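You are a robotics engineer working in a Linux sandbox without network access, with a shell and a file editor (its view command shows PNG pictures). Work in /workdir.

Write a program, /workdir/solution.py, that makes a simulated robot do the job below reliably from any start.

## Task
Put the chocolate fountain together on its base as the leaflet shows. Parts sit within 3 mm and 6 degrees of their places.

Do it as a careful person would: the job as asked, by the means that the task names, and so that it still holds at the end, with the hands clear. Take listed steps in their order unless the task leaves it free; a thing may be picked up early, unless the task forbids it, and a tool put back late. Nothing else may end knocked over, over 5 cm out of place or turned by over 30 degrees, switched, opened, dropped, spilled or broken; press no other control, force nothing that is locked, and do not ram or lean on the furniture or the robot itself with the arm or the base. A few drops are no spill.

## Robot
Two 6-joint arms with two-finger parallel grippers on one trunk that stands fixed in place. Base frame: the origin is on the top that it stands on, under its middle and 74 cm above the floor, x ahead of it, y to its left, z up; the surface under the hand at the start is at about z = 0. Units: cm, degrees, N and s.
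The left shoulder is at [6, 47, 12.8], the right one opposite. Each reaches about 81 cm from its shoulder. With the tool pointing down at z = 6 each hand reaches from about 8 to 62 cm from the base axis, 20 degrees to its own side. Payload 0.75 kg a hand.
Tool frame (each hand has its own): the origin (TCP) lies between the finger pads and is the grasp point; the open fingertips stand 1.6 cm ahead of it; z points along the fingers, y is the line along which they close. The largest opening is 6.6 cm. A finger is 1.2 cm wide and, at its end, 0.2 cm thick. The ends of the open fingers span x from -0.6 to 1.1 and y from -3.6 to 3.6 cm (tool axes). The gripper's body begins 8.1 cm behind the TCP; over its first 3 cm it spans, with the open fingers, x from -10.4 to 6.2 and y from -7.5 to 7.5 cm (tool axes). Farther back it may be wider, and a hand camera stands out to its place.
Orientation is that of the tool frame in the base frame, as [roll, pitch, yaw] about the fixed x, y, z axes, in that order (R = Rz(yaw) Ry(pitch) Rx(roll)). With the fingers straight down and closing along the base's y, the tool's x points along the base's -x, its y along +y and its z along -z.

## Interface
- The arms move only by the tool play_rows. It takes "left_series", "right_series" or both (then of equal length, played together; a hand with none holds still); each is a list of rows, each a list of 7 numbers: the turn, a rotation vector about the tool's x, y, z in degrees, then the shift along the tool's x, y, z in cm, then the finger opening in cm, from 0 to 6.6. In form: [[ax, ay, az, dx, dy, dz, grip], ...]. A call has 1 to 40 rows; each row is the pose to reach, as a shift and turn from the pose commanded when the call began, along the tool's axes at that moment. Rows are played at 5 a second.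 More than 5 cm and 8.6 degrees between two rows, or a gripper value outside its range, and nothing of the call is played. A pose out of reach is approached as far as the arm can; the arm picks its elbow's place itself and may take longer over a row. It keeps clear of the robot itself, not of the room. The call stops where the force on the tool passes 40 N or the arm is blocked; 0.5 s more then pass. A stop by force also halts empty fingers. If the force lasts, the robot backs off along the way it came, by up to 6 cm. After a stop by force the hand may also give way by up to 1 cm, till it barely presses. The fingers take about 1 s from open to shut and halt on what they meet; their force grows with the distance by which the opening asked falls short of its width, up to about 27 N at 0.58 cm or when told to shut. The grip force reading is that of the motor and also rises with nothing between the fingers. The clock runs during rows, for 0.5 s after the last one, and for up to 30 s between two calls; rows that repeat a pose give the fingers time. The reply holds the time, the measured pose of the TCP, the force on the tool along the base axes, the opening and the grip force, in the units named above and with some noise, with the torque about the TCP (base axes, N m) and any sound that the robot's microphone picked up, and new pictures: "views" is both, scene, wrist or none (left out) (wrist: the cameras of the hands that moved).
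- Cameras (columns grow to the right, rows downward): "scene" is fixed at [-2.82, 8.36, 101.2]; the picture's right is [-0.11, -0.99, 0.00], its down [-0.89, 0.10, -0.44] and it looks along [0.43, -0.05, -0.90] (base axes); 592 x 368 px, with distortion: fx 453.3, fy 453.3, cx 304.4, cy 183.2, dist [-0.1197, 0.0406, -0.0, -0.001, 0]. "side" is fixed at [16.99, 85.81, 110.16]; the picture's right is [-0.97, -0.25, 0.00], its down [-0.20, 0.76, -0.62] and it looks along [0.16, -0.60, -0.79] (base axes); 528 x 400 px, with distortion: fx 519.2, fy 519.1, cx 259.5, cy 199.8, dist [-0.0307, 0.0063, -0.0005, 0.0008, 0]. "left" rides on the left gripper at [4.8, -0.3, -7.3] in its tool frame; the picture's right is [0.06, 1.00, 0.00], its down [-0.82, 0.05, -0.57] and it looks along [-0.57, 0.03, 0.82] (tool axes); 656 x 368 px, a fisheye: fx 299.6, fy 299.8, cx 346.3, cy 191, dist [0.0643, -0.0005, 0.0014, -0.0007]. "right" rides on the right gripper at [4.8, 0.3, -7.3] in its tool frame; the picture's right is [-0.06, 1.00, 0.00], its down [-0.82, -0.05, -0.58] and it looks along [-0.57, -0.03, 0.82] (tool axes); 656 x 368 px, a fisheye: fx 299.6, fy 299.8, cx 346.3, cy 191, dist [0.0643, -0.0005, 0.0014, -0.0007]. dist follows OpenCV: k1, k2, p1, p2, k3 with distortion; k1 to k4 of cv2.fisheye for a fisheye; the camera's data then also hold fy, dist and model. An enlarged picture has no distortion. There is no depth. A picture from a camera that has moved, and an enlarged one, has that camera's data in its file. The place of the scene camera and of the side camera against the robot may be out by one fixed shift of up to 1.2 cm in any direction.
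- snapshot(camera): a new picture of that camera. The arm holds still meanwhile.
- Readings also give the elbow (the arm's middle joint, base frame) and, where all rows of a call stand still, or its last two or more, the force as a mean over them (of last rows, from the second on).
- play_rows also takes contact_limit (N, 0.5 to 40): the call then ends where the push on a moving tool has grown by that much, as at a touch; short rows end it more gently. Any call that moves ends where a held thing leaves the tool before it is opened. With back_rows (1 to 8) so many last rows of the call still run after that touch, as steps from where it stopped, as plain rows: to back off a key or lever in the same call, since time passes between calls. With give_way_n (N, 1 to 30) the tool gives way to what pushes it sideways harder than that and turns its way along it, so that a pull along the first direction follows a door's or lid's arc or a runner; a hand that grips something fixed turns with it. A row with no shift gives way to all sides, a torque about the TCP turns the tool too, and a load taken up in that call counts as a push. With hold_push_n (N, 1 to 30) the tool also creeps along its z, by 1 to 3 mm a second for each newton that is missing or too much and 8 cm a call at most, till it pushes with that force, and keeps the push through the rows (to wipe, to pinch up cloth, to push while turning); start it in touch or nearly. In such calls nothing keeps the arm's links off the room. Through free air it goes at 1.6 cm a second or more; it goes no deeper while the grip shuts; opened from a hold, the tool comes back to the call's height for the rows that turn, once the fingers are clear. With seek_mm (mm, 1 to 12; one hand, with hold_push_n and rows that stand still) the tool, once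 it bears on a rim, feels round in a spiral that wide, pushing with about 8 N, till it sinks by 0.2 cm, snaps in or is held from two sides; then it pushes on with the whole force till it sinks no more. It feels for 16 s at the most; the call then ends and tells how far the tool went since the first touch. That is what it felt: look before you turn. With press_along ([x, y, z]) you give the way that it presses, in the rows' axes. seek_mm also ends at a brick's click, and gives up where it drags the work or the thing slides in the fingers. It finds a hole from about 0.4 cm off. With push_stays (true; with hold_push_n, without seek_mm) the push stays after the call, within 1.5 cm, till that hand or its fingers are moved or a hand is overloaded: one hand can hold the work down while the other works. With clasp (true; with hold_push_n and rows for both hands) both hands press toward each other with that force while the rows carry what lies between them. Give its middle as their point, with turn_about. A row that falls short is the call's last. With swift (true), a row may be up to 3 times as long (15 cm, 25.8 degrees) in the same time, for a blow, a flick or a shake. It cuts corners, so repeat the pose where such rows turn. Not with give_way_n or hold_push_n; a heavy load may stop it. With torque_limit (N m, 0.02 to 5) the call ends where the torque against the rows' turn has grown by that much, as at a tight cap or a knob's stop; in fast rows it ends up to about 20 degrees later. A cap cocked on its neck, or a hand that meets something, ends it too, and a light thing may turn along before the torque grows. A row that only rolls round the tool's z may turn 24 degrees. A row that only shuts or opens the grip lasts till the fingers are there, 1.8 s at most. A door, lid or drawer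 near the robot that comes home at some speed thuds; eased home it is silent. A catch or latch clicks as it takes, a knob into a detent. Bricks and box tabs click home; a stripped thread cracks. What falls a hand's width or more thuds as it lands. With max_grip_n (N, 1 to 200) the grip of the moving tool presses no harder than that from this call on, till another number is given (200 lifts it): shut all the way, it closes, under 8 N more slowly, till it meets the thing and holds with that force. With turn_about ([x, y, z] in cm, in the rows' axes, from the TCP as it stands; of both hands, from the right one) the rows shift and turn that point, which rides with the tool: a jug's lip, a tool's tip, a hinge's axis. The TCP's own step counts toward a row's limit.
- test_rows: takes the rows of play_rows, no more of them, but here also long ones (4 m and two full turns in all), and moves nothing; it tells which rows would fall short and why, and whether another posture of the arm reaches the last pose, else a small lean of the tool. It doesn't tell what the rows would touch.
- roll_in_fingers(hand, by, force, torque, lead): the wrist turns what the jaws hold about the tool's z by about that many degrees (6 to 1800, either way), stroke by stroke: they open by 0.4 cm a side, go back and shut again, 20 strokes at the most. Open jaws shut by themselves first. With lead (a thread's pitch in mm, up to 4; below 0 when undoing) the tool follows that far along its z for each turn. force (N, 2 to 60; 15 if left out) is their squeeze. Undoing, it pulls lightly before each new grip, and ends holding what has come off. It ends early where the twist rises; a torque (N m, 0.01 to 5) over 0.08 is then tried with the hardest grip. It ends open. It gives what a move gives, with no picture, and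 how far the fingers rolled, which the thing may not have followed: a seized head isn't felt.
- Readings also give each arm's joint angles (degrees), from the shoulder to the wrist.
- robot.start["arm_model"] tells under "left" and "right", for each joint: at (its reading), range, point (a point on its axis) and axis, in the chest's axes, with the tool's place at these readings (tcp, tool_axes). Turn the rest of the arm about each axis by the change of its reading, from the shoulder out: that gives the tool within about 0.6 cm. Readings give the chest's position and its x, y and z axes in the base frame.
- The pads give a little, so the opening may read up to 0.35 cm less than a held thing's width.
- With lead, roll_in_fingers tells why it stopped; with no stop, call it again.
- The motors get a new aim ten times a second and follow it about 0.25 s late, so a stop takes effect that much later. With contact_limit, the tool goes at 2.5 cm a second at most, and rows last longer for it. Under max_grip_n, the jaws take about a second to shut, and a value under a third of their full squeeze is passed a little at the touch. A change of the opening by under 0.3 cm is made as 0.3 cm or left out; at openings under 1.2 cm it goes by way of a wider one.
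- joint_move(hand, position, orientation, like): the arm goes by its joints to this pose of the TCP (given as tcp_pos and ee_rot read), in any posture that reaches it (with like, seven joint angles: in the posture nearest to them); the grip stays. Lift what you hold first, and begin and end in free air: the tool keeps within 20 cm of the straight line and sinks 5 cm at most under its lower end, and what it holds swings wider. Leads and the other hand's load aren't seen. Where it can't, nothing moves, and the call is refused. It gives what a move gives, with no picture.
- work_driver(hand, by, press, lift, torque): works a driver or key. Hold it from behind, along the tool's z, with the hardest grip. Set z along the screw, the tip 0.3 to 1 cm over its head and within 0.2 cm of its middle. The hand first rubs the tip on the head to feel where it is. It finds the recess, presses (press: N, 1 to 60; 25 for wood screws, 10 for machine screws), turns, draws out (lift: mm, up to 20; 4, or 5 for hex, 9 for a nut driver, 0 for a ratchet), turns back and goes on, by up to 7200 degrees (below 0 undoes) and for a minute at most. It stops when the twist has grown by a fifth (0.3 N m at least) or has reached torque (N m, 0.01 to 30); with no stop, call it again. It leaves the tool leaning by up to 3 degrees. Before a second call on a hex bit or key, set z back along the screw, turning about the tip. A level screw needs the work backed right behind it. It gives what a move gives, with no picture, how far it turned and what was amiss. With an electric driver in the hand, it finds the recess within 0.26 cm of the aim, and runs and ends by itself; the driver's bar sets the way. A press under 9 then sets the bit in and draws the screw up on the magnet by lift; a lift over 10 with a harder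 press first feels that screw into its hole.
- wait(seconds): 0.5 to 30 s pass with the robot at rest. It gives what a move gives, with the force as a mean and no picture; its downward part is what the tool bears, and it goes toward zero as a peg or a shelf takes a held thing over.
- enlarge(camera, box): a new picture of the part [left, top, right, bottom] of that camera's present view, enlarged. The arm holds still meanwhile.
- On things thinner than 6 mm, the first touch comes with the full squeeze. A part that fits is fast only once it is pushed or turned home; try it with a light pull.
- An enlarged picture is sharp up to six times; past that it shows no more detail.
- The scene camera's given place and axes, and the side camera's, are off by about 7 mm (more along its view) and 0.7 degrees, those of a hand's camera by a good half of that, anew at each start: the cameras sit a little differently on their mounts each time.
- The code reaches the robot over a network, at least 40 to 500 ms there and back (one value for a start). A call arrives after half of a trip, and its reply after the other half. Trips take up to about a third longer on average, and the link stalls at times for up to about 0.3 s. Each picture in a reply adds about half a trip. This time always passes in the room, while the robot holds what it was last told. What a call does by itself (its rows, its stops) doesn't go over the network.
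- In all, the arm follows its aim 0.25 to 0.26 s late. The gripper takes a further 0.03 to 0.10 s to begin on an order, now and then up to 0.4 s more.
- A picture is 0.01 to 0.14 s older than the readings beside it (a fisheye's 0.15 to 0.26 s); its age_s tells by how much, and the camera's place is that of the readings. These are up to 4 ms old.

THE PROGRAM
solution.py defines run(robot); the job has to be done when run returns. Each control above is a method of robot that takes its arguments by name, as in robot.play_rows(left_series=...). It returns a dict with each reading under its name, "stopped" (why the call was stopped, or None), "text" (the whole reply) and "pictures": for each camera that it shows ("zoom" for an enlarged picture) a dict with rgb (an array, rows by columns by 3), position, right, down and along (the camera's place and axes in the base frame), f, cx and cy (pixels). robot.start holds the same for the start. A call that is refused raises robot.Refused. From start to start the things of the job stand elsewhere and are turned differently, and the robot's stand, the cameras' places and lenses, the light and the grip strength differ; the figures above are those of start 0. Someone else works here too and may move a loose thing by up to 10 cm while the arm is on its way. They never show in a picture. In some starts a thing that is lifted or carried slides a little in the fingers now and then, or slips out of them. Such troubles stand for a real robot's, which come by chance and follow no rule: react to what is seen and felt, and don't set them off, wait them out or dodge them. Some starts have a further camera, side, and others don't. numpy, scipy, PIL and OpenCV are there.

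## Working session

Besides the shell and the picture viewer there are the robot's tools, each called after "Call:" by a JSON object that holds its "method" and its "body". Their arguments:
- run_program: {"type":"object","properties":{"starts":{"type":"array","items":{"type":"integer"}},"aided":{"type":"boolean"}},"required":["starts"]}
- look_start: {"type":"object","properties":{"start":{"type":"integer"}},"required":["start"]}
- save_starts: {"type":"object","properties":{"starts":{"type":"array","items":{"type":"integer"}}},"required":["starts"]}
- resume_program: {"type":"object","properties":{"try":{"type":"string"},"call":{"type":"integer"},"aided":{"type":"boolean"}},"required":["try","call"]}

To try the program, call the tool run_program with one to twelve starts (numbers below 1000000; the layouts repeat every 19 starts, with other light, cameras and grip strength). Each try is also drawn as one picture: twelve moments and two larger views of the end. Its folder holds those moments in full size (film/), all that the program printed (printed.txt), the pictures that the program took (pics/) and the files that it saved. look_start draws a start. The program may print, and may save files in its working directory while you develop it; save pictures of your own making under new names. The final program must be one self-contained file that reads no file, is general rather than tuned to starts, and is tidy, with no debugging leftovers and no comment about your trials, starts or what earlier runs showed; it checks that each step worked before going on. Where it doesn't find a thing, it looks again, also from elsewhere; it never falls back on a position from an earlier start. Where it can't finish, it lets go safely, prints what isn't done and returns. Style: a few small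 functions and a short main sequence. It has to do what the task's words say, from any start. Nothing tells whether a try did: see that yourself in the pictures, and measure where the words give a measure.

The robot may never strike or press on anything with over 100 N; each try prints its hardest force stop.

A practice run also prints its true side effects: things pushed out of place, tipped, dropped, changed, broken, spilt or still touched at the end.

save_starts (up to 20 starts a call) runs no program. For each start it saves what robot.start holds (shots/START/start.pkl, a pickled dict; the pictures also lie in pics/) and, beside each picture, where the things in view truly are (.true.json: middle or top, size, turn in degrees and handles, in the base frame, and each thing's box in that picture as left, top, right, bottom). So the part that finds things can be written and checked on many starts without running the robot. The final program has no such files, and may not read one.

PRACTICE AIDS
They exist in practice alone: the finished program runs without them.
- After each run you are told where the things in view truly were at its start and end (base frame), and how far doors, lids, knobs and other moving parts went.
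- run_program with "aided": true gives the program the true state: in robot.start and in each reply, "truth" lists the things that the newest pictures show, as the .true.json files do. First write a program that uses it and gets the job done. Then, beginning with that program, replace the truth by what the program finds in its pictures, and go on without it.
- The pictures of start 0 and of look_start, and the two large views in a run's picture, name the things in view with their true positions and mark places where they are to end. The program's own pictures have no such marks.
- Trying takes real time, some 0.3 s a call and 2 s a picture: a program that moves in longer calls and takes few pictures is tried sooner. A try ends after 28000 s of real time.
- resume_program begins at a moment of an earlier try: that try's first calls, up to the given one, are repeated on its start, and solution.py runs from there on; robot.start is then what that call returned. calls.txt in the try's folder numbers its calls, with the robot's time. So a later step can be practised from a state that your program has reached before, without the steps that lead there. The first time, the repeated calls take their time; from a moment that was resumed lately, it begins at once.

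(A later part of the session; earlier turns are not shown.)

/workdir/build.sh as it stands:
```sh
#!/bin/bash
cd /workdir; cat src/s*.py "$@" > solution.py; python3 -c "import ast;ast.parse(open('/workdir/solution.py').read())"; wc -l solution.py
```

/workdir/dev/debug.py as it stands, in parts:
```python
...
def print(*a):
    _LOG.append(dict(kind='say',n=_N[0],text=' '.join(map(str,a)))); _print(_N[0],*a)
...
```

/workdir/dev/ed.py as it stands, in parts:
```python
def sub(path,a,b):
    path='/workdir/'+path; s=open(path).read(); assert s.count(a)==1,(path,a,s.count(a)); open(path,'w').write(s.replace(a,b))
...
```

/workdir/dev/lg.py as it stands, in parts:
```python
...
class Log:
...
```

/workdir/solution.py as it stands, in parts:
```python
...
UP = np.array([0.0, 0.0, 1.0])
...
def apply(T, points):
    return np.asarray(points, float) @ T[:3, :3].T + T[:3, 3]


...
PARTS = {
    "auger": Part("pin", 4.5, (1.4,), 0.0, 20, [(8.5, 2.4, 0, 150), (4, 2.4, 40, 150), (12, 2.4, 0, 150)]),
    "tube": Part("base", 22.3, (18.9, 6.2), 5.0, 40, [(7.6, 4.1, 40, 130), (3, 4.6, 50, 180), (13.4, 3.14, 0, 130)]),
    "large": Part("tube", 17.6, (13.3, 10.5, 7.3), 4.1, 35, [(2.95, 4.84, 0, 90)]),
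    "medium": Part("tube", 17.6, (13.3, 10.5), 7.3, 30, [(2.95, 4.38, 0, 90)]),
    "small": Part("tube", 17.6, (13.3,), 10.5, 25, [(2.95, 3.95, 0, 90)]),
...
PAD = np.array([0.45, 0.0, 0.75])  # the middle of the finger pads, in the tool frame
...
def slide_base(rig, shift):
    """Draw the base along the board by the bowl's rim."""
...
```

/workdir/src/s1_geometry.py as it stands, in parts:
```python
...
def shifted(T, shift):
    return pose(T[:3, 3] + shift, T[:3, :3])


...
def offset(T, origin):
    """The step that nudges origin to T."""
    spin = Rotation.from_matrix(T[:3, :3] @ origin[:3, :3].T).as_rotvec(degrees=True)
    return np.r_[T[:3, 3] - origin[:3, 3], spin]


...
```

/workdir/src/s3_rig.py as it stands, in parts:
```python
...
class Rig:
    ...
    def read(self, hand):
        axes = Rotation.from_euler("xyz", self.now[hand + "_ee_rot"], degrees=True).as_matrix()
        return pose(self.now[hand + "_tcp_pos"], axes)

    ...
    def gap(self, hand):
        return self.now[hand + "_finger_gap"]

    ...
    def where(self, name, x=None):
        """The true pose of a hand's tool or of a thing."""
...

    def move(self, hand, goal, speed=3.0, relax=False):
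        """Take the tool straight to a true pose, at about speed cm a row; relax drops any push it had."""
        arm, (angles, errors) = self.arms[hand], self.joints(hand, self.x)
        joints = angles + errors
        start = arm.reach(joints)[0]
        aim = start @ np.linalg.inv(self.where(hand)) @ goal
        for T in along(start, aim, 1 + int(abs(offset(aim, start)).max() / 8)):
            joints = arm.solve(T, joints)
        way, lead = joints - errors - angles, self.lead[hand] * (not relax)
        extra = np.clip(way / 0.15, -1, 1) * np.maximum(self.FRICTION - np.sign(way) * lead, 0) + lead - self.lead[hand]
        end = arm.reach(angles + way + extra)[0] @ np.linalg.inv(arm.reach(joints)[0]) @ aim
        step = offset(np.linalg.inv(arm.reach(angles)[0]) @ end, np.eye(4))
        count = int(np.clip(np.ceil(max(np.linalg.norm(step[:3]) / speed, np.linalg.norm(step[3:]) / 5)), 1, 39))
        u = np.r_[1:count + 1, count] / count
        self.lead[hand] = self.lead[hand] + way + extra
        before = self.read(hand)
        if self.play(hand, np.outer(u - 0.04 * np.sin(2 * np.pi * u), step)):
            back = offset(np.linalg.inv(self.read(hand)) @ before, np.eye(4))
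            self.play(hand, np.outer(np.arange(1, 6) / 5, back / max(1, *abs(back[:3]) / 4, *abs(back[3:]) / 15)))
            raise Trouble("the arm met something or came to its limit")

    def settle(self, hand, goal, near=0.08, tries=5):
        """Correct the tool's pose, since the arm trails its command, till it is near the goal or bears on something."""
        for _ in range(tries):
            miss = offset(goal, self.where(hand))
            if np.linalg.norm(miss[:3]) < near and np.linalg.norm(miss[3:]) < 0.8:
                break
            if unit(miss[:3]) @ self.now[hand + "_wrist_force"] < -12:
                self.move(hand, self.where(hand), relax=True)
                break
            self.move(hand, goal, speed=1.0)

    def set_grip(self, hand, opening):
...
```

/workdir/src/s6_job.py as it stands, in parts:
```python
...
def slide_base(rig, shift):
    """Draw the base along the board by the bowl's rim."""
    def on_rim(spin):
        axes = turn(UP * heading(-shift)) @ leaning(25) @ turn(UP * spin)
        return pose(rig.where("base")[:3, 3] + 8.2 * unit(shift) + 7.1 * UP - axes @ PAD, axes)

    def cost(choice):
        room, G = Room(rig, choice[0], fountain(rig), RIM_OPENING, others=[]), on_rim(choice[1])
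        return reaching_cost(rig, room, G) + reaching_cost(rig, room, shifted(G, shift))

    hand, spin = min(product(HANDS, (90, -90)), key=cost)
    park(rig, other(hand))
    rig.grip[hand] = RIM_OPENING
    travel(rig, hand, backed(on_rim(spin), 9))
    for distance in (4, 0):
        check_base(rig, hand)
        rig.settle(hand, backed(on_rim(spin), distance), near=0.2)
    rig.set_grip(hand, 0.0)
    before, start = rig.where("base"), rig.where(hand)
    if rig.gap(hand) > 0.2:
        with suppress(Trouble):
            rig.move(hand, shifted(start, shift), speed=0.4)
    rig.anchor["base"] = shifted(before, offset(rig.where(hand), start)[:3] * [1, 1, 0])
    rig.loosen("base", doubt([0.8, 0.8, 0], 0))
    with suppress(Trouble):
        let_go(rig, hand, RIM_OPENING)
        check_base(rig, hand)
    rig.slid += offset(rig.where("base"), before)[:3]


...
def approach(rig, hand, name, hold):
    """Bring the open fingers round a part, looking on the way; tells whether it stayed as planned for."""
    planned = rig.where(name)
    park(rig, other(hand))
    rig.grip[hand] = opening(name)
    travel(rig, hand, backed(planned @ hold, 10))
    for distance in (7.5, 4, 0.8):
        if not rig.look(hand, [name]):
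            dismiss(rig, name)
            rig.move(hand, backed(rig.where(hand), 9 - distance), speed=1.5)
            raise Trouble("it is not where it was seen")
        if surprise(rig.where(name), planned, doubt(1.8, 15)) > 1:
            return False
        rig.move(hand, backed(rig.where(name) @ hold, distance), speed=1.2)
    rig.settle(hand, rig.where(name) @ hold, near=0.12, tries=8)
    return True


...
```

```bash
cd /workdir/dev && cat > /tmp/e3.py <<'E'
from ed import *
sub(R,'''    def move(self, hand, goal, speed=3.0, relax=False):
        """Take the tool straight to a true pose, at about speed cm a row; relax drops any push it had."""
''','''    def move(self, hand, goal, speed=3.0, relax=False, share=1.0):
        """Take the tool straight to a true pose, at about speed cm a row.

        The command makes up for this share of the joints' friction; relax drops any push that the tool had.
        """
''')
sub(R,'''        extra = np.clip(way / 0.15, -1, 1) * np.maximum(self.FRICTION - np.sign(way) * lead, 0) + lead - self.lead[hand]
''','''        slack = np.clip(way / 0.15, -1, 1) * np.maximum(self.FRICTION - np.sign(way) * lead, 0)
        extra = share * slack + lead - self.lead[hand]
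''')
sub(R,'''        for _ in range(tries):
            miss = offset(goal, self.where(hand))
''','''        share, miss = 1.0, np.zeros(6)
        for _ in range(tries):
            earlier, miss = miss, offset(goal, self.where(hand))
''')
sub(R,'''            self.move(hand, goal, speed=1.0)
''','''            if miss[:3] @ earlier[:3] < 0:
                share *= 0.75
            self.move(hand, goal, speed=1.0, share=share)
''')
sub(J,'''near=0.12, tries=8)''','''near=0.12, tries=10)''')
sub(J,'''    if rig.gap(hand) > 0.2:
        with suppress(Trouble):
            rig.move(hand, shifted(start, shift), speed=0.4)
''','''    if rig.gap(hand) > 0.08:
        with suppress(Trouble):
            for _ in range(2):  # the arm trails under the load
                rig.move(hand, shifted(rig.where(hand), offset(shifted(start, shift), rig.where(hand))[:3] * [1, 1, 0]), 0.4)
''')
E
grep -n "def slide_base" -A30 ../src/s6_job.py | sed -n 17,30p
```

```text
122-        rig.settle(hand, backed(on_rim(spin), distance), near=0.2)
123-    rig.set_grip(hand, 0.0)
124-    before, start = rig.where("base"), rig.where(hand)
125-    if rig.gap(hand) > 0.2:
126-        with suppress(Trouble):
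127-            rig.move(hand, shifted(start, shift), speed=0.4)
128-    rig.anchor["base"] = shifted(before, offset(rig.where(hand), start)[:3] * [1, 1, 0])
129-    rig.loosen("base", doubt([0.8, 0.8, 0], 0))
130-    with suppress(Trouble):
131-        let_go(rig, hand, RIM_OPENING)
132-        check_base(rig, hand)
133-    rig.slid += offset(rig.where("base"), before)[:3]
134-
135-
```

```bash
cd /workdir/dev && python3 - <<'E'
s=open('/tmp/e3.py').read()
s=s.replace("rig.move(hand, shifted(rig.where(hand), offset(shifted(start, shift), rig.where(hand))[:3] * [1, 1, 0]), 0.4)","rig.move(hand, shifted(start, shift), speed=0.4)")
s+='''
sub(J,"""            if np.linalg.norm(rig.slid) > 2:
                slide_base(rig, -rig.slid)
""","""            if np.linalg.norm(rig.slid) > 3:
                slide_base(rig, -rig.slid)
    if np.linalg.norm(rig.slid) > 4:
        print("The base is not back where it stood.")
""")
'''
open('/tmp/e3.py','w').write(s)
E
PYTHONPATH=. python3 /tmp/e3.py && cd .. && ./build.sh dev/debug.py && grep -c '.\{121,\}' solution.py; grep -n "def settle" -A16 src/s3_rig.py; rm -rf runs/018_* runs/019_*
```

```text
1592 solution.py
7
239:    def settle(self, hand, goal, near=0.08, tries=5):
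240-        """Correct the tool's pose, since the arm trails its command, till it is near the goal or bears on something."""
241-        share, miss = 1.0, np.zeros(6)
242-        for _ in range(tries):
243-            earlier, miss = miss, offset(goal, self.where(hand))
244-            if np.linalg.norm(miss[:3]) < near and np.linalg.norm(miss[3:]) < 0.8:
245-                break
246-            if unit(miss[:3]) @ self.now[hand + "_wrist_force"] < -12:
247-                self.move(hand, self.where(hand), relax=True)
248-                break
249-            if miss[:3] @ earlier[:3] < 0:
250-                share *= 0.75
251-            self.move(hand, goal, speed=1.0, share=share)
252-
253-    def set_grip(self, hand, opening):
254-        self.grip[hand] = opening
255-        self.play(hand, np.zeros((2, 6)))
```

Call:
{"method": "run_program", "body": {"starts": [67,62,54,86], "aided": true}}

```text
start 67: the program ran to its end; ended at 845 s after 624 calls; force stops 0; side effects: none; picture: runs/026_start67/film.png
truly, at the start (base frame, cm): chocolate fountain base middle [37.5, 7.7, 4.9], turned -90.0 degrees; fountain auger middle [42.6, 22.7, 8.9], turned -90.0 degrees; fountain tube middle [44.0, -13.4, 8.5], turned -53.0 degrees; large fountain tier middle [28.0, 38.8, 2.6], turned -114.0 degrees; medium fountain tier middle [29.6, -22.9, 2.6], turned -73.0 degrees; small fountain tier middle [41.5, -27.0, 2.6], turned -90.0 degrees; auger guide middle [50.7, 8.5, 1.4], turned -81.0 degrees; fountain crown middle [21.7, -6.6, 2.3], turned -124.0 degrees; blue parts board middle [36.5, 7.7, 1.2], turned -90.0 degrees; fountain leaflet middle [64.6, 23.5, 28.6], turned -85.0 degrees; waffle iron cord middle [68.0, -27.0, 16.9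]; waffle iron lid middle [72.0, -9.9, 24.2], turned to -0.0 degrees (shut 0.0, open 100.0); waffle iron middle [72.0, -11.6, 18.9], turned 180.0 degrees; waffle iron plug middle [69.0, -32.3, 24.3], turned 180.0 degrees
truly, at the end (base frame, cm): chocolate fountain base middle [36.6, 7.7, 4.9], turned -89.0 degrees; fountain auger middle [36.6, 7.7, 13.9], turned -89.0 degrees; fountain tube middle [36.6, 7.6, 13.5], turned -38.0 degrees; large fountain tier middle [36.6, 7.6, 11.7], turned -113.0 degrees; medium fountain tier middle [36.6, 7.6, 14.9], turned -76.0 degrees; small fountain tier middle [36.6, 7.7, 18.1], turned -15.0 degrees; auger guide middle [36.6, 7.7, 21.3], turned -95.0 degrees; fountain crown middle [36.6, 7.7, 21.4], turned -127.0 degrees
truly, parts that move: waffle iron lid turns from 0 (shut) to 100 (open) degrees: -0 at the start, -0 to -0 on the way, -0 at the end; waffle iron dial turns from 0 (shut) to 90 (open) degrees: 0 at the start, 0 to 0 on the way, 0 at the end; top baking drawer slides from 0 (shut) to 392 (open) mm: 0 at the start, 0 to 0 on the way, 0 at the end; second baking drawer slides from 0 (shut) to 392 (open) mm: 0 at the start, 0 to 0 on the way, 0 at the end
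624 The fountain is assembled.
624 calls 624 pics 315 cpu 239 clock 844.9

start 62: the program ran to its end; ended at 785 s after 539 calls; force stops 0; side effects: none; picture: runs/026_start62/film.png
truly, at the start (base frame, cm): chocolate fountain base middle [37.5, 9.0, 4.9], turned -90.0 degrees; fountain auger middle [42.5, 24.0, 8.9], turned -90.0 degrees; fountain tube middle [41.3, -9.3, 8.5], turned 39.0 degrees; large fountain tier middle [23.2, 27.2, 2.5], turned 97.0 degrees; medium fountain tier middle [29.5, -21.5, 2.6], turned -47.0 degrees; small fountain tier middle [47.2, -20.6, 2.6], turned 97.0 degrees; auger guide middle [51.0, 26.1, 1.1], turned -66.0 degrees; fountain crown middle [29.1, -9.7, 2.8], turned -175.0 degrees; blue parts board middle [36.5, 9.0, 1.2], turned -90.0 degrees; fountain leaflet middle [64.5, 22.0, 28.6], turned -95.0 degrees; waffle iron lid middle [72.0, -9.9, 24.2], turned to -0.0 degrees (shut 0.0, open 100.0); waffle iron middle [72.0, -11.6, 18.9], turned 180.0 degrees; waffle iron cord middle [68.0, -27.0, 16.9]; waffle iron plug middle [69.0, -32.3, 24.3], turned 180.0 degrees
truly, at the end (base frame, cm): chocolate fountain base middle [37.5, 9.0, 4.9], turned -90.0 degrees; fountain auger middle [37.5, 9.0, 13.9], turned -91.0 degrees; fountain tube middle [37.5, 9.0, 13.5], turned 54.0 degrees; large fountain tier middle [37.5, 8.9, 11.7], turned 97.0 degrees; medium fountain tier middle [37.6, 9.0, 14.9], turned -1.0 degrees; small fountain tier middle [37.6, 9.0, 18.1], turned 171.0 degrees; auger guide middle [37.5, 9.0, 21.3], turned -67.0 degrees; fountain crown middle [37.5, 8.9, 21.4], turned -175.0 degrees
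truly, parts that move: waffle iron lid turns from 0 (shut) to 100 (open) degrees: -0 at the start, -0 to -0 on the way, -0 at the end; top baking drawer slides from 0 (shut) to 392 (open) mm: 0 at the start, 0 to 0 on the way, 0 at the end; waffle iron dial turns from 0 (shut) to 90 (open) degrees: 0 at the start, 0 to 0 on the way, 0 at the end; second baking drawer slides from 0 (shut) to 392 (open) mm: 0 at the start, 0 to 0 on the way, 0 at the end
539 The fountain is assembled.
539 calls 539 pics 227 cpu 161 clock 784.6

start 54: the program ran to its end; ended at 754 s after 573 calls; force stops 0; side effects: none; picture: runs/026_start54/film.png
truly, at the start (base frame, cm): chocolate fountain base middle [37.2, 8.2, 4.9], turned -92.0 degrees; fountain auger middle [42.7, 23.1, 8.9], turned -92.0 degrees; fountain tube middle [36.6, -6.4, 8.5], turned 144.0 degrees; large fountain tier middle [42.2, 40.0, 2.6], turned 114.0 degrees; medium fountain tier middle [28.5, -26.8, 2.6], turned 117.0 degrees; small fountain tier middle [43.3, -16.6, 2.6], turned -169.0 degrees; auger guide middle [31.2, 23.5, 1.9], turned -92.0 degrees; fountain crown middle [44.6, -29.9, 2.8], turned -90.0 degrees; blue parts board middle [36.2, 8.3, 1.2], turned -92.0 degrees; fountain leaflet middle [67.4, 20.4, 28.6], turned -92.0 degrees; waffle iron cord middle [68.0, -27.0, 16.9]; waffle iron lid middle [72.0, -9.9, 24.2], turned to -0.0 degrees (shut 0.0, open 100.0); waffle iron middle [72.0, -11.6, 18.9], turned 180.0 degrees; waffle iron plug middle [69.0, -32.3, 24.3], turned 180.0 degrees; bread at home book middle [65.6, -26.6, -3.5], turned 0.0 degrees
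truly, at the end (base frame, cm): chocolate fountain base middle [37.2, 8.2, 4.9], turned -92.0 degrees; fountain auger middle [37.2, 8.3, 13.9], turned -94.0 degrees; fountain tube middle [37.2, 8.3, 13.5], turned 129.0 degrees; large fountain tier middle [37.2, 8.3, 11.7], turned 81.0 degrees; medium fountain tier middle [37.3, 8.3, 14.9], turned 104.0 degrees; small fountain tier middle [37.2, 8.2, 18.1], turned 165.0 degrees; auger guide middle [37.2, 8.3, 21.3], turned -108.0 degrees; fountain crown middle [37.3, 8.3, 21.4], turned -89.0 degrees
truly, parts that move: waffle iron lid turns from 0 (shut) to 100 (open) degrees: -0 at the start, -0 to -0 on the way, -0 at the end; top baking drawer slides from 0 (shut) to 392 (open) mm: 0 at the start, 0 to 0 on the way, 0 at the end; waffle iron dial turns from 0 (shut) to 90 (open) degrees: 0 at the start, 0 to 0 on the way, 0 at the end
385 Trouble with the small: it is not where it was seen.
573 The fountain is assembled.
573 calls 573 pics 268 cpu 189 clock 753.5

start 86: the program ran to its end; ended at 970 s after 658 calls; force stops 0; side effects: none; picture: runs/026_start86/film.png
truly, at the start (base frame, cm): chocolate fountain base middle [37.5, 7.7, 4.9], turned -90.0 degrees; fountain auger middle [42.6, 22.7, 8.9], turned -90.0 degrees; fountain tube middle [44.0, -13.4, 8.5], turned -53.0 degrees; large fountain tier middle [28.0, 38.8, 2.6], turned -114.0 degrees; medium fountain tier middle [29.6, -22.9, 2.6], turned -73.0 degrees; small fountain tier middle [41.5, -27.0, 2.6], turned -90.0 degrees; auger guide middle [50.7, 8.5, 1.4], turned -81.0 degrees; fountain crown middle [21.7, -6.6, 2.3], turned -124.0 degrees; blue parts board middle [36.5, 7.7, 1.2], turned -90.0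 degrees; fountain leaflet middle [64.6, 23.5, 28.6], turned -85.0 degrees; waffle iron cord middle [68.0, -27.0, 16.9]; waffle iron plug middle [69.0, -32.3, 24.3], turned 180.0 degrees; waffle iron lid middle [72.0, -9.9, 24.2], turned to -0.0 degrees (shut 0.0, open 100.0); waffle iron middle [72.0, -11.6, 18.9], turned 180.0 degrees
truly, at the end (base frame, cm): chocolate fountain base middle [36.7, 7.4, 4.9], turned -89.0 degrees; fountain auger middle [36.8, 7.4, 13.9], turned -89.0 degrees; fountain tube middle [36.8, 7.4, 13.5], turned -37.0 degrees; large fountain tier middle [36.8, 7.3, 11.7], turned -122.0 degrees; medium fountain tier middle [36.8, 7.4, 14.9], turned -27.0 degrees; small fountain tier middle [36.8, 7.3, 18.1], turned -15.0 degrees; auger guide middle [36.8, 7.4, 21.3], turned -102.0 degrees; fountain crown middle [36.8, 7.4, 21.4], turned -124.0 degrees
truly, parts that move: waffle iron lid turns from 0 (shut) to 100 (open) degrees: -0 at the start, -0 to -0 on the way, -0 at the end; top baking drawer slides from 0 (shut) to 392 (open) mm: 0 at the start, 0 to 0 on the way, 0 at the end; waffle iron dial turns from 0 (shut) to 90 (open) degrees: 0 at the start, 0 to 0 on the way, 0 at the end; second baking drawer slides from 0 (shut) to 392 (open) mm: 0 at the start, 0 to 0 on the way, 0 at the end
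237 Trouble with the large: it slipped out of the fingers.
279 Trouble with the large: it slipped out of the fingers.
658 The fountain is assembled.
658 calls 658 pics 312 cpu 217 clock 970.3
```

```bash
cd /workdir/dev && cat > t25.py <<'E'
from lg import *
for pat in sys.argv[1:]:
    M=[];N=[];L=[]
    for r in sorted(glob.glob('/workdir/runs/%s*'%pat)):
        try: g=Log(r+'/log.pkl')
        except Exception: continue
        C=[e for e in g.L if e['kind']=='call']
        L.append(sum('line_up/settle' in c['stack'] for c in C))
        for i,c in enumerate(C):
            if c['stack'].endswith('pick/set_grip'):
                h=[k for k in c['args'] if k.endswith('series')][0][:-7]; b=C[i-1]
                name=[n for n,p in C[i+1]['parent'].items() if p==h]
                if not name: continue
                pad=apply(np.linalg.inv(b['state'][name[0]])@b['state'][h],PAD)
                M.append(min(np.linalg.norm(pad-UP*gr[0]) for gr in PARTS[name[0]].grips))
                k=0
                while 'settle' in C[i-1-k]['stack']: k+=1
                N.append(k)
    print(pat,len(M),'miss pct50/90/max',np.percentile(M,[50,90,100]).round(2),'tries',np.bincount(N),'line_up moves',np.mean(L))
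E
python3 t25.py 022 023 026; cd ..; ./build.sh; grep -n '.\{121,\}' solution.py | cut -c1-140
```

```text
022 44 miss pct50/90/max [0.1  0.15 0.49] tries [ 0 19  7  5  3  0  3  1  6] line_up moves 40.833333333333336
023 49 miss pct50/90/max [0.08 0.12 0.43] tries [ 0 27  8  5  0  3  3  0  3] line_up moves 37.57142857142857
026 30 miss pct50/90/max [0.09 0.11 0.12] tries [ 0 16  8  4  0  1  0  0  0  0  1] line_up moves 39.75
1534 solution.py
```

```bash
cd /workdir && cp -r src src_026 && ./build.sh && md5sum solution.py
```

```text
1534 solution.py
52a9008e117dd57e284f51f64b729204  solution.py
```

Call:
{"method": "run_program", "body": {"starts": [70,71,72,73,74,75], "aided": false}}

```text
start 70: the program ran to its end; ended at 847 s after 547 calls; force stops 0; side effects: none; picture: runs/027_start70/film.png
truly, at the start (base frame, cm): chocolate fountain base middle [31.2, 5.2, 4.9], turned -89.0 degrees; fountain auger middle [36.0, 20.2, 8.9], turned -89.0 degrees; fountain tube middle [37.7, -12.1, 8.5], turned -165.0 degrees; large fountain tier middle [35.2, 34.9, 2.6], turned -148.0 degrees; medium fountain tier middle [24.5, -20.1, 2.6], turned 172.0 degrees; small fountain tier middle [40.1, -26.4, 2.6], turned -14.0 degrees; auger guide middle [42.2, 19.3, 1.9], turned -52.0 degrees; fountain crown middle [24.9, -9.9, 2.8], turned -89.0 degrees; blue parts board middle [30.2, 5.2, 1.2], turned -89.0 degrees; waffle iron lid middle [67.0, -9.9, 24.2], turned to -0.0 degrees (shut 0.0, open 100.0); waffle iron cord middle [63.0, -27.0, 16.9]; waffle iron middle [67.0, -11.6, 18.9], turned 180.0 degrees; fountain leaflet middle [60.1, 21.0, 28.6], turned -86.0 degrees; waffle iron plug middle [64.0, -32.3, 24.3], turned 180.0 degrees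; waffle iron dial middle [72.8, -1.3, 18.9], turned to 0.0 degrees (shut 0.0, open 90.0)
truly, at the end (base frame, cm): chocolate fountain base middle [31.2, 5.2, 4.9], turned -89.0 degrees; fountain auger middle [31.2, 5.2, 13.9], turned 179.0 degrees; fountain tube middle [31.3, 5.2, 13.5], turned -151.0 degrees; large fountain tier middle [31.3, 5.2, 11.7], turned -164.0 degrees; medium fountain tier middle [31.2, 5.2, 14.9], turned -144.0 degrees; small fountain tier middle [31.3, 5.3, 18.1], turned 45.0 degrees; auger guide middle [31.3, 5.2, 21.3], turned -56.0 degrees; fountain crown middle [31.3, 5.2, 21.4], turned -118.0 degrees
truly, parts that move: waffle iron lid turns from 0 (shut) to 100 (open) degrees: -0 at the start, -0 to -0 on the way, -0 at the end; waffle iron dial turns from 0 (shut) to 90 (open) degrees: 0 at the start, 0 to 0 on the way, 0 at the end; top baking drawer slides from 0 (shut) to 392 (open) mm: 0 at the start, 0 to 0 on the way, 0 at the end
Trouble with the small: it is not where it was seen.
The fountain is assembled.

start 71: the program ran to its end; ended at 806 s after 551 calls; force stops 0; side effects: none; picture: runs/027_start71/film.png
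truly, at the start (base frame, cm): chocolate fountain base middle [33.2, 0.6, 4.9], turned -89.0 degrees; fountain auger middle [38.0, 15.7, 8.9], turned -89.0 degrees; fountain tube middle [28.1, -16.7, 8.5], turned -120.0 degrees; large fountain tier middle [20.3, 32.0, 2.6], turned 130.0 degrees; medium fountain tier middle [25.1, -32.5, 2.6], turned 173.0 degrees; small fountain tier middle [37.7, -27.5, 2.6], turned -89.0 degrees; auger guide middle [32.7, 19.2, 1.9], turned 166.0 degrees; fountain crown middle [19.5, -14.1, 2.8], turned -142.0 degrees; blue parts board middle [32.2, 0.6, 1.2], turned -89.0 degrees; fountain leaflet middle [60.5, 17.2, 28.6], turned -86.0 degrees; waffle iron cord middle [63.0, -32.0, 16.9]; waffle iron plug middle [64.0, -37.3, 24.3], turned 180.0 degrees; waffle iron lid middle [67.0, -14.8, 24.2], turned to -0.0 degrees (shut 0.0, open 100.0); waffle iron middle [67.0, -16.5, 18.9], turned 180.0 degrees; soups book middle [54.7, -31.3, -4.2], turned 0.0 degrees; waffle iron dial middle [72.8, -6.3, 18.9], turned to 0.0 degrees (shut 0.0, open 90.0)
truly, at the end (base frame, cm): chocolate fountain base middle [33.2, 0.6, 4.9], turned -89.0 degrees; fountain auger middle [33.2, 0.6, 13.9], turned -89.0 degrees; fountain tube middle [33.2, 0.7, 13.5], turned -90.0 degrees; large fountain tier middle [33.2, 0.7, 11.7], turned 162.0 degrees; medium fountain tier middle [33.2, 0.8, 14.9], turned 154.0 degrees; small fountain tier middle [33.2, 0.7, 18.1], turned -15.0 degrees; auger guide middle [33.2, 0.7, 21.3], turned 104.0 degrees; fountain crown middle [33.3, 0.7, 21.4], turned -137.0 degrees; waffle iron plug middle [64.0, -37.3, 24.3], turned 180.0 degrees
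truly, parts that move: waffle iron lid turns from 0 (shut) to 100 (open) degrees: -0 at the start, -0 to -0 on the way, -0 at the end; waffle iron dial turns from 0 (shut) to 90 (open) degrees: 0 at the start, 0 to 0 on the way, 0 at the end; top baking drawer slides from 0 (shut) to 392 (open) mm: 0 at the start, 0 to 0 on the way, 0 at the end; rice jar lid turns from 0 (shut) to 110 (open) degrees: -0 at the start, -0 to -0 on the way, -0 at the end
Trouble with the medium: it slipped out of the fingers.
The fountain is assembled.

start 72: the program ran to its end; ended at 803 s after 571 calls; force stops 0; side effects: none; picture: runs/027_start72/film.png
truly, at the start (base frame, cm): chocolate fountain base middle [37.8, 4.7, 4.9], turned -173.0 degrees; fountain auger middle [36.6, 18.5, 8.9], turned -89.0 degrees; fountain tube middle [45.4, -15.9, 8.4], turned -131.0 degrees; large fountain tier middle [32.6, 36.7, 2.6], turned -81.0 degrees; medium fountain tier middle [25.6, -24.6, 2.6], turned -89.0 degrees; small fountain tier middle [40.8, -27.0, 2.6], turned 3.0 degrees; auger guide middle [38.5, 23.6, 1.9], turned 141.0 degrees; fountain crown middle [20.2, -11.5, 2.8], turned -19.0 degrees; fountain leaflet middle [60.0, 15.3, 28.6], turned -96.0 degrees; blue parts board middle [30.8, 3.5, 1.2], turned -89.0 degrees; waffle iron lid middle [67.0, -14.9, 24.2], turned to -0.0 degrees (shut 0.0, open 100.0); waffle iron middle [67.0, -16.6, 18.9], turned 180.0 degrees; waffle iron cord middle [63.0, -32.0, 16.9]; waffle iron plug middle [64.0, -37.3, 24.3], turned 180.0 degrees; waffle iron dial middle [72.8, -6.3, 18.9], turned to 0.0 degrees (shut 0.0, open 90.0)
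truly, at the end (base frame, cm): chocolate fountain base middle [37.8, 4.7, 4.9], turned -173.0 degrees; fountain auger middle [37.8, 4.7, 13.9], turned -84.0 degrees; fountain tube middle [37.8, 4.7, 13.5], turned -96.0 degrees; large fountain tier middle [37.8, 4.6, 11.7], turned -114.0 degrees; medium fountain tier middle [37.8, 4.6, 14.9], turned -47.0 degrees; small fountain tier middle [37.8, 4.7, 18.1], turned 78.0 degrees; auger guide middle [37.8, 4.7, 21.3], turned 142.0 degrees; fountain crown middle [37.8, 4.7, 21.4], turned -25.0 degrees; waffle iron plug middle [64.0, -37.3, 24.3], turned 180.0 degrees
truly, parts that move: waffle iron lid turns from 0 (shut) to 100 (open) degrees: -0 at the start, -0 to -0 on the way, -0 at the end; waffle iron dial turns from 0 (shut) to 90 (open) degrees: 0 at the start, 0 to 0 on the way, 0 at the end; top baking drawer slides from 0 (shut) to 392 (open) mm: 0 at the start, 0 to 0 on the way, 0 at the end; second baking drawer slides from 0 (shut) to 392 (open) mm: 0 at the start, 0 to 0 on the way, 0 at the end
Trouble with the crown: it slipped out of the fingers.
The fountain is assembled.

start 73: the program ran to its end; ended at 1085 s after 598 calls; force stops 0; side effects: none; picture: runs/027_start73/film.png
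truly, at the start (base frame, cm): chocolate fountain base middle [37.2, 8.2, 4.9], turned -92.0 degrees; fountain auger middle [42.7, 23.1, 8.9], turned -92.0 degrees; fountain tube middle [36.6, -6.4, 8.5], turned 144.0 degrees; large fountain tier middle [42.2, 40.0, 2.6], turned 114.0 degrees; medium fountain tier middle [28.5, -26.8, 2.6], turned 117.0 degrees; small fountain tier middle [43.3, -16.6, 2.6], turned -169.0 degrees; auger guide middle [31.2, 23.5, 1.9], turned -92.0 degrees; fountain crown middle [44.6, -29.9, 2.8], turned -90.0 degrees; blue parts board middle [36.2, 8.3, 1.2], turned -92.0 degrees; fountain leaflet middle [67.4, 20.4, 28.6], turned -92.0 degrees; waffle iron cord middle [68.0, -27.0, 16.9]; waffle iron lid middle [72.0, -9.9, 24.2], turned to -0.0 degrees (shut 0.0, open 100.0); waffle iron middle [72.0, -11.6, 18.9], turned 180.0 degrees; waffle iron plug middle [69.0, -32.3, 24.3], turned 180.0 degrees
truly, at the end (base frame, cm): chocolate fountain base middle [37.2, 8.2, 4.9], turned -92.0 degrees; fountain auger middle [37.2, 8.2, 13.9], turned -92.0 degrees; fountain tube middle [37.2, 8.3, 13.5], turned 125.0 degrees; large fountain tier middle [37.3, 8.3, 11.7], turned 80.0 degrees; medium fountain tier middle [37.2, 8.3, 14.9], turned 98.0 degrees; small fountain tier middle [37.2, 8.3, 18.1], turned -117.0 degrees; auger guide middle [37.2, 8.3, 21.3], turned -94.0 degrees; fountain crown middle [37.2, 8.2, 21.4], turned -88.0 degrees
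truly, parts that move: waffle iron lid turns from 0 (shut) to 100 (open) degrees: -0 at the start, -0 to -0 on the way, -0 at the end; top baking drawer slides from 0 (shut) to 392 (open) mm: 0 at the start, 0 to 0 on the way, 0 at the end; waffle iron dial turns from 0 (shut) to 90 (open) degrees: 0 at the start, 0 to 0 on the way, 0 at the end
Trouble with the guide: it is not where it was seen.
The fountain is assembled.

start 74: the program ran to its end; ended at 845 s after 565 calls; force stops 0; side effects: none; picture: runs/027_start74/film.png
truly, at the start (base frame, cm): chocolate fountain base middle [34.2, 4.5, 4.9], turned 14.0 degrees; fountain auger middle [41.1, 19.3, 8.9], turned -88.0 degrees; fountain tube middle [36.8, -11.1, 8.5], turned 87.0 degrees; large fountain tier middle [25.1, 33.1, 2.6], turned -47.0 degrees; medium fountain tier middle [30.2, -26.1, 2.6], turned 53.0 degrees; small fountain tier middle [46.3, -21.6, 2.6], turned 17.0 degrees; auger guide middle [33.7, 18.9, 1.9], turned -31.0 degrees; fountain crown middle [26.9, -12.4, 2.8], turned 5.0 degrees; blue parts board middle [35.5, 4.1, 1.2], turned -88.0 degrees; fountain leaflet middle [64.7, 22.5, 28.6], turned -93.0 degrees; waffle iron cord middle [68.0, -27.0, 16.9]; waffle iron plug middle [69.0, -32.3, 24.3], turned 180.0 degrees; waffle iron lid middle [72.0, -9.9, 24.2], turned to -0.0 degrees (shut 0.0, open 100.0); waffle iron middle [72.0, -11.6, 18.9], turned 180.0 degrees
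truly, at the end (base frame, cm): chocolate fountain base middle [34.2, 4.5, 4.9], turned 14.0 degrees; fountain auger middle [34.2, 4.5, 13.9], turned -77.0 degrees; fountain tube middle [34.2, 4.5, 13.5], turned 104.0 degrees; large fountain tier middle [34.2, 4.5, 11.7], turned -74.0 degrees; medium fountain tier middle [34.2, 4.6, 14.9], turned 50.0 degrees; small fountain tier middle [34.2, 4.6, 18.1], turned 80.0 degrees; auger guide middle [34.2, 4.5, 21.3], turned -15.0 degrees; fountain crown middle [34.3, 4.5, 21.4], turned -10.0 degrees
truly, parts that move: waffle iron lid turns from 0 (shut) to 100 (open) degrees: -0 at the start, -0 to -0 on the way, -0 at the end; waffle iron dial turns from 0 (shut) to 90 (open) degrees: 0 at the start, 0 to 0 on the way, 0 at the end; top baking drawer slides from 0 (shut) to 392 (open) mm: 0 at the start, 0 to 0 on the way, 0 at the end
Trouble with the small: it slipped out of the fingers.
The fountain is assembled.

start 75: the program ran to its end; ended at 781 s after 520 calls; force stops 0; side effects: none; picture: runs/027_start75/film.png
truly, at the start (base frame, cm): chocolate fountain base middle [31.7, 8.1, 4.9], turned -110.0 degrees; fountain auger middle [41.1, 22.5, 8.9], turned -89.0 degrees; fountain tube middle [47.5, 3.2, 8.5], turned 78.0 degrees; large fountain tier middle [44.2, 32.0, 2.6], turned -173.0 degrees; medium fountain tier middle [30.0, -20.6, 2.6], turned -89.0 degrees; small fountain tier middle [46.8, -17.7, 2.6], turned -121.0 degrees; auger guide middle [48.0, 16.1, 1.9], turned 176.0 degrees; fountain crown middle [29.9, -7.6, 2.8], turned -89.0 degrees; blue parts board middle [35.2, 7.4, 1.2], turned -89.0 degrees; fountain leaflet middle [68.0, 21.2, 28.6],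 turned -91.0 degrees; waffle iron cord middle [68.0, -27.0, 16.9]; waffle iron lid middle [72.0, -9.9, 24.2], turned to -0.0 degrees (shut 0.0, open 100.0); waffle iron middle [72.0, -11.6, 18.9], turned 180.0 degrees; waffle iron plug middle [69.0, -32.3, 24.3], turned 180.0 degrees
truly, at the end (base frame, cm): chocolate fountain base middle [31.7, 8.1, 4.9], turned -110.0 degrees; fountain auger middle [31.7, 8.1, 13.9], turned -111.0 degrees; fountain tube middle [31.8, 8.1, 13.5], turned 92.0 degrees; large fountain tier middle [31.8, 8.1, 11.7], turned 171.0 degrees; medium fountain tier middle [31.9, 8.1, 14.9], turned -117.0 degrees; small fountain tier middle [31.8, 8.1, 18.1], turned -64.0 degrees; auger guide middle [31.8, 8.1, 21.3], turned 172.0 degrees; fountain crown middle [31.8, 8.2, 21.4], turned -43.0 degrees
truly, parts that move: waffle iron lid turns from 0 (shut) to 100 (open) degrees: -0 at the start, -0 to -0 on the way, -0 at the end; top baking drawer slides from 0 (shut) to 392 (open) mm: 0 at the start, 0 to 0 on the way, 0 at the end; waffle iron dial turns from 0 (shut) to 90 (open) degrees: 0 at the start, 0 to 0 on the way, 0 at the end
The fountain is assembled.
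```

```bash
cd /workdir && md5sum solution.py && wc -l solution.py && ls | head -50
```

```text
52a9008e117dd57e284f51f64b729204  solution.py
1534 solution.py
build.sh
dev
pics
runs
shots
solution.py
src
src_009
src_011
src_016
src_019
src_020
src_022
src_023
src_026
start0
view
```

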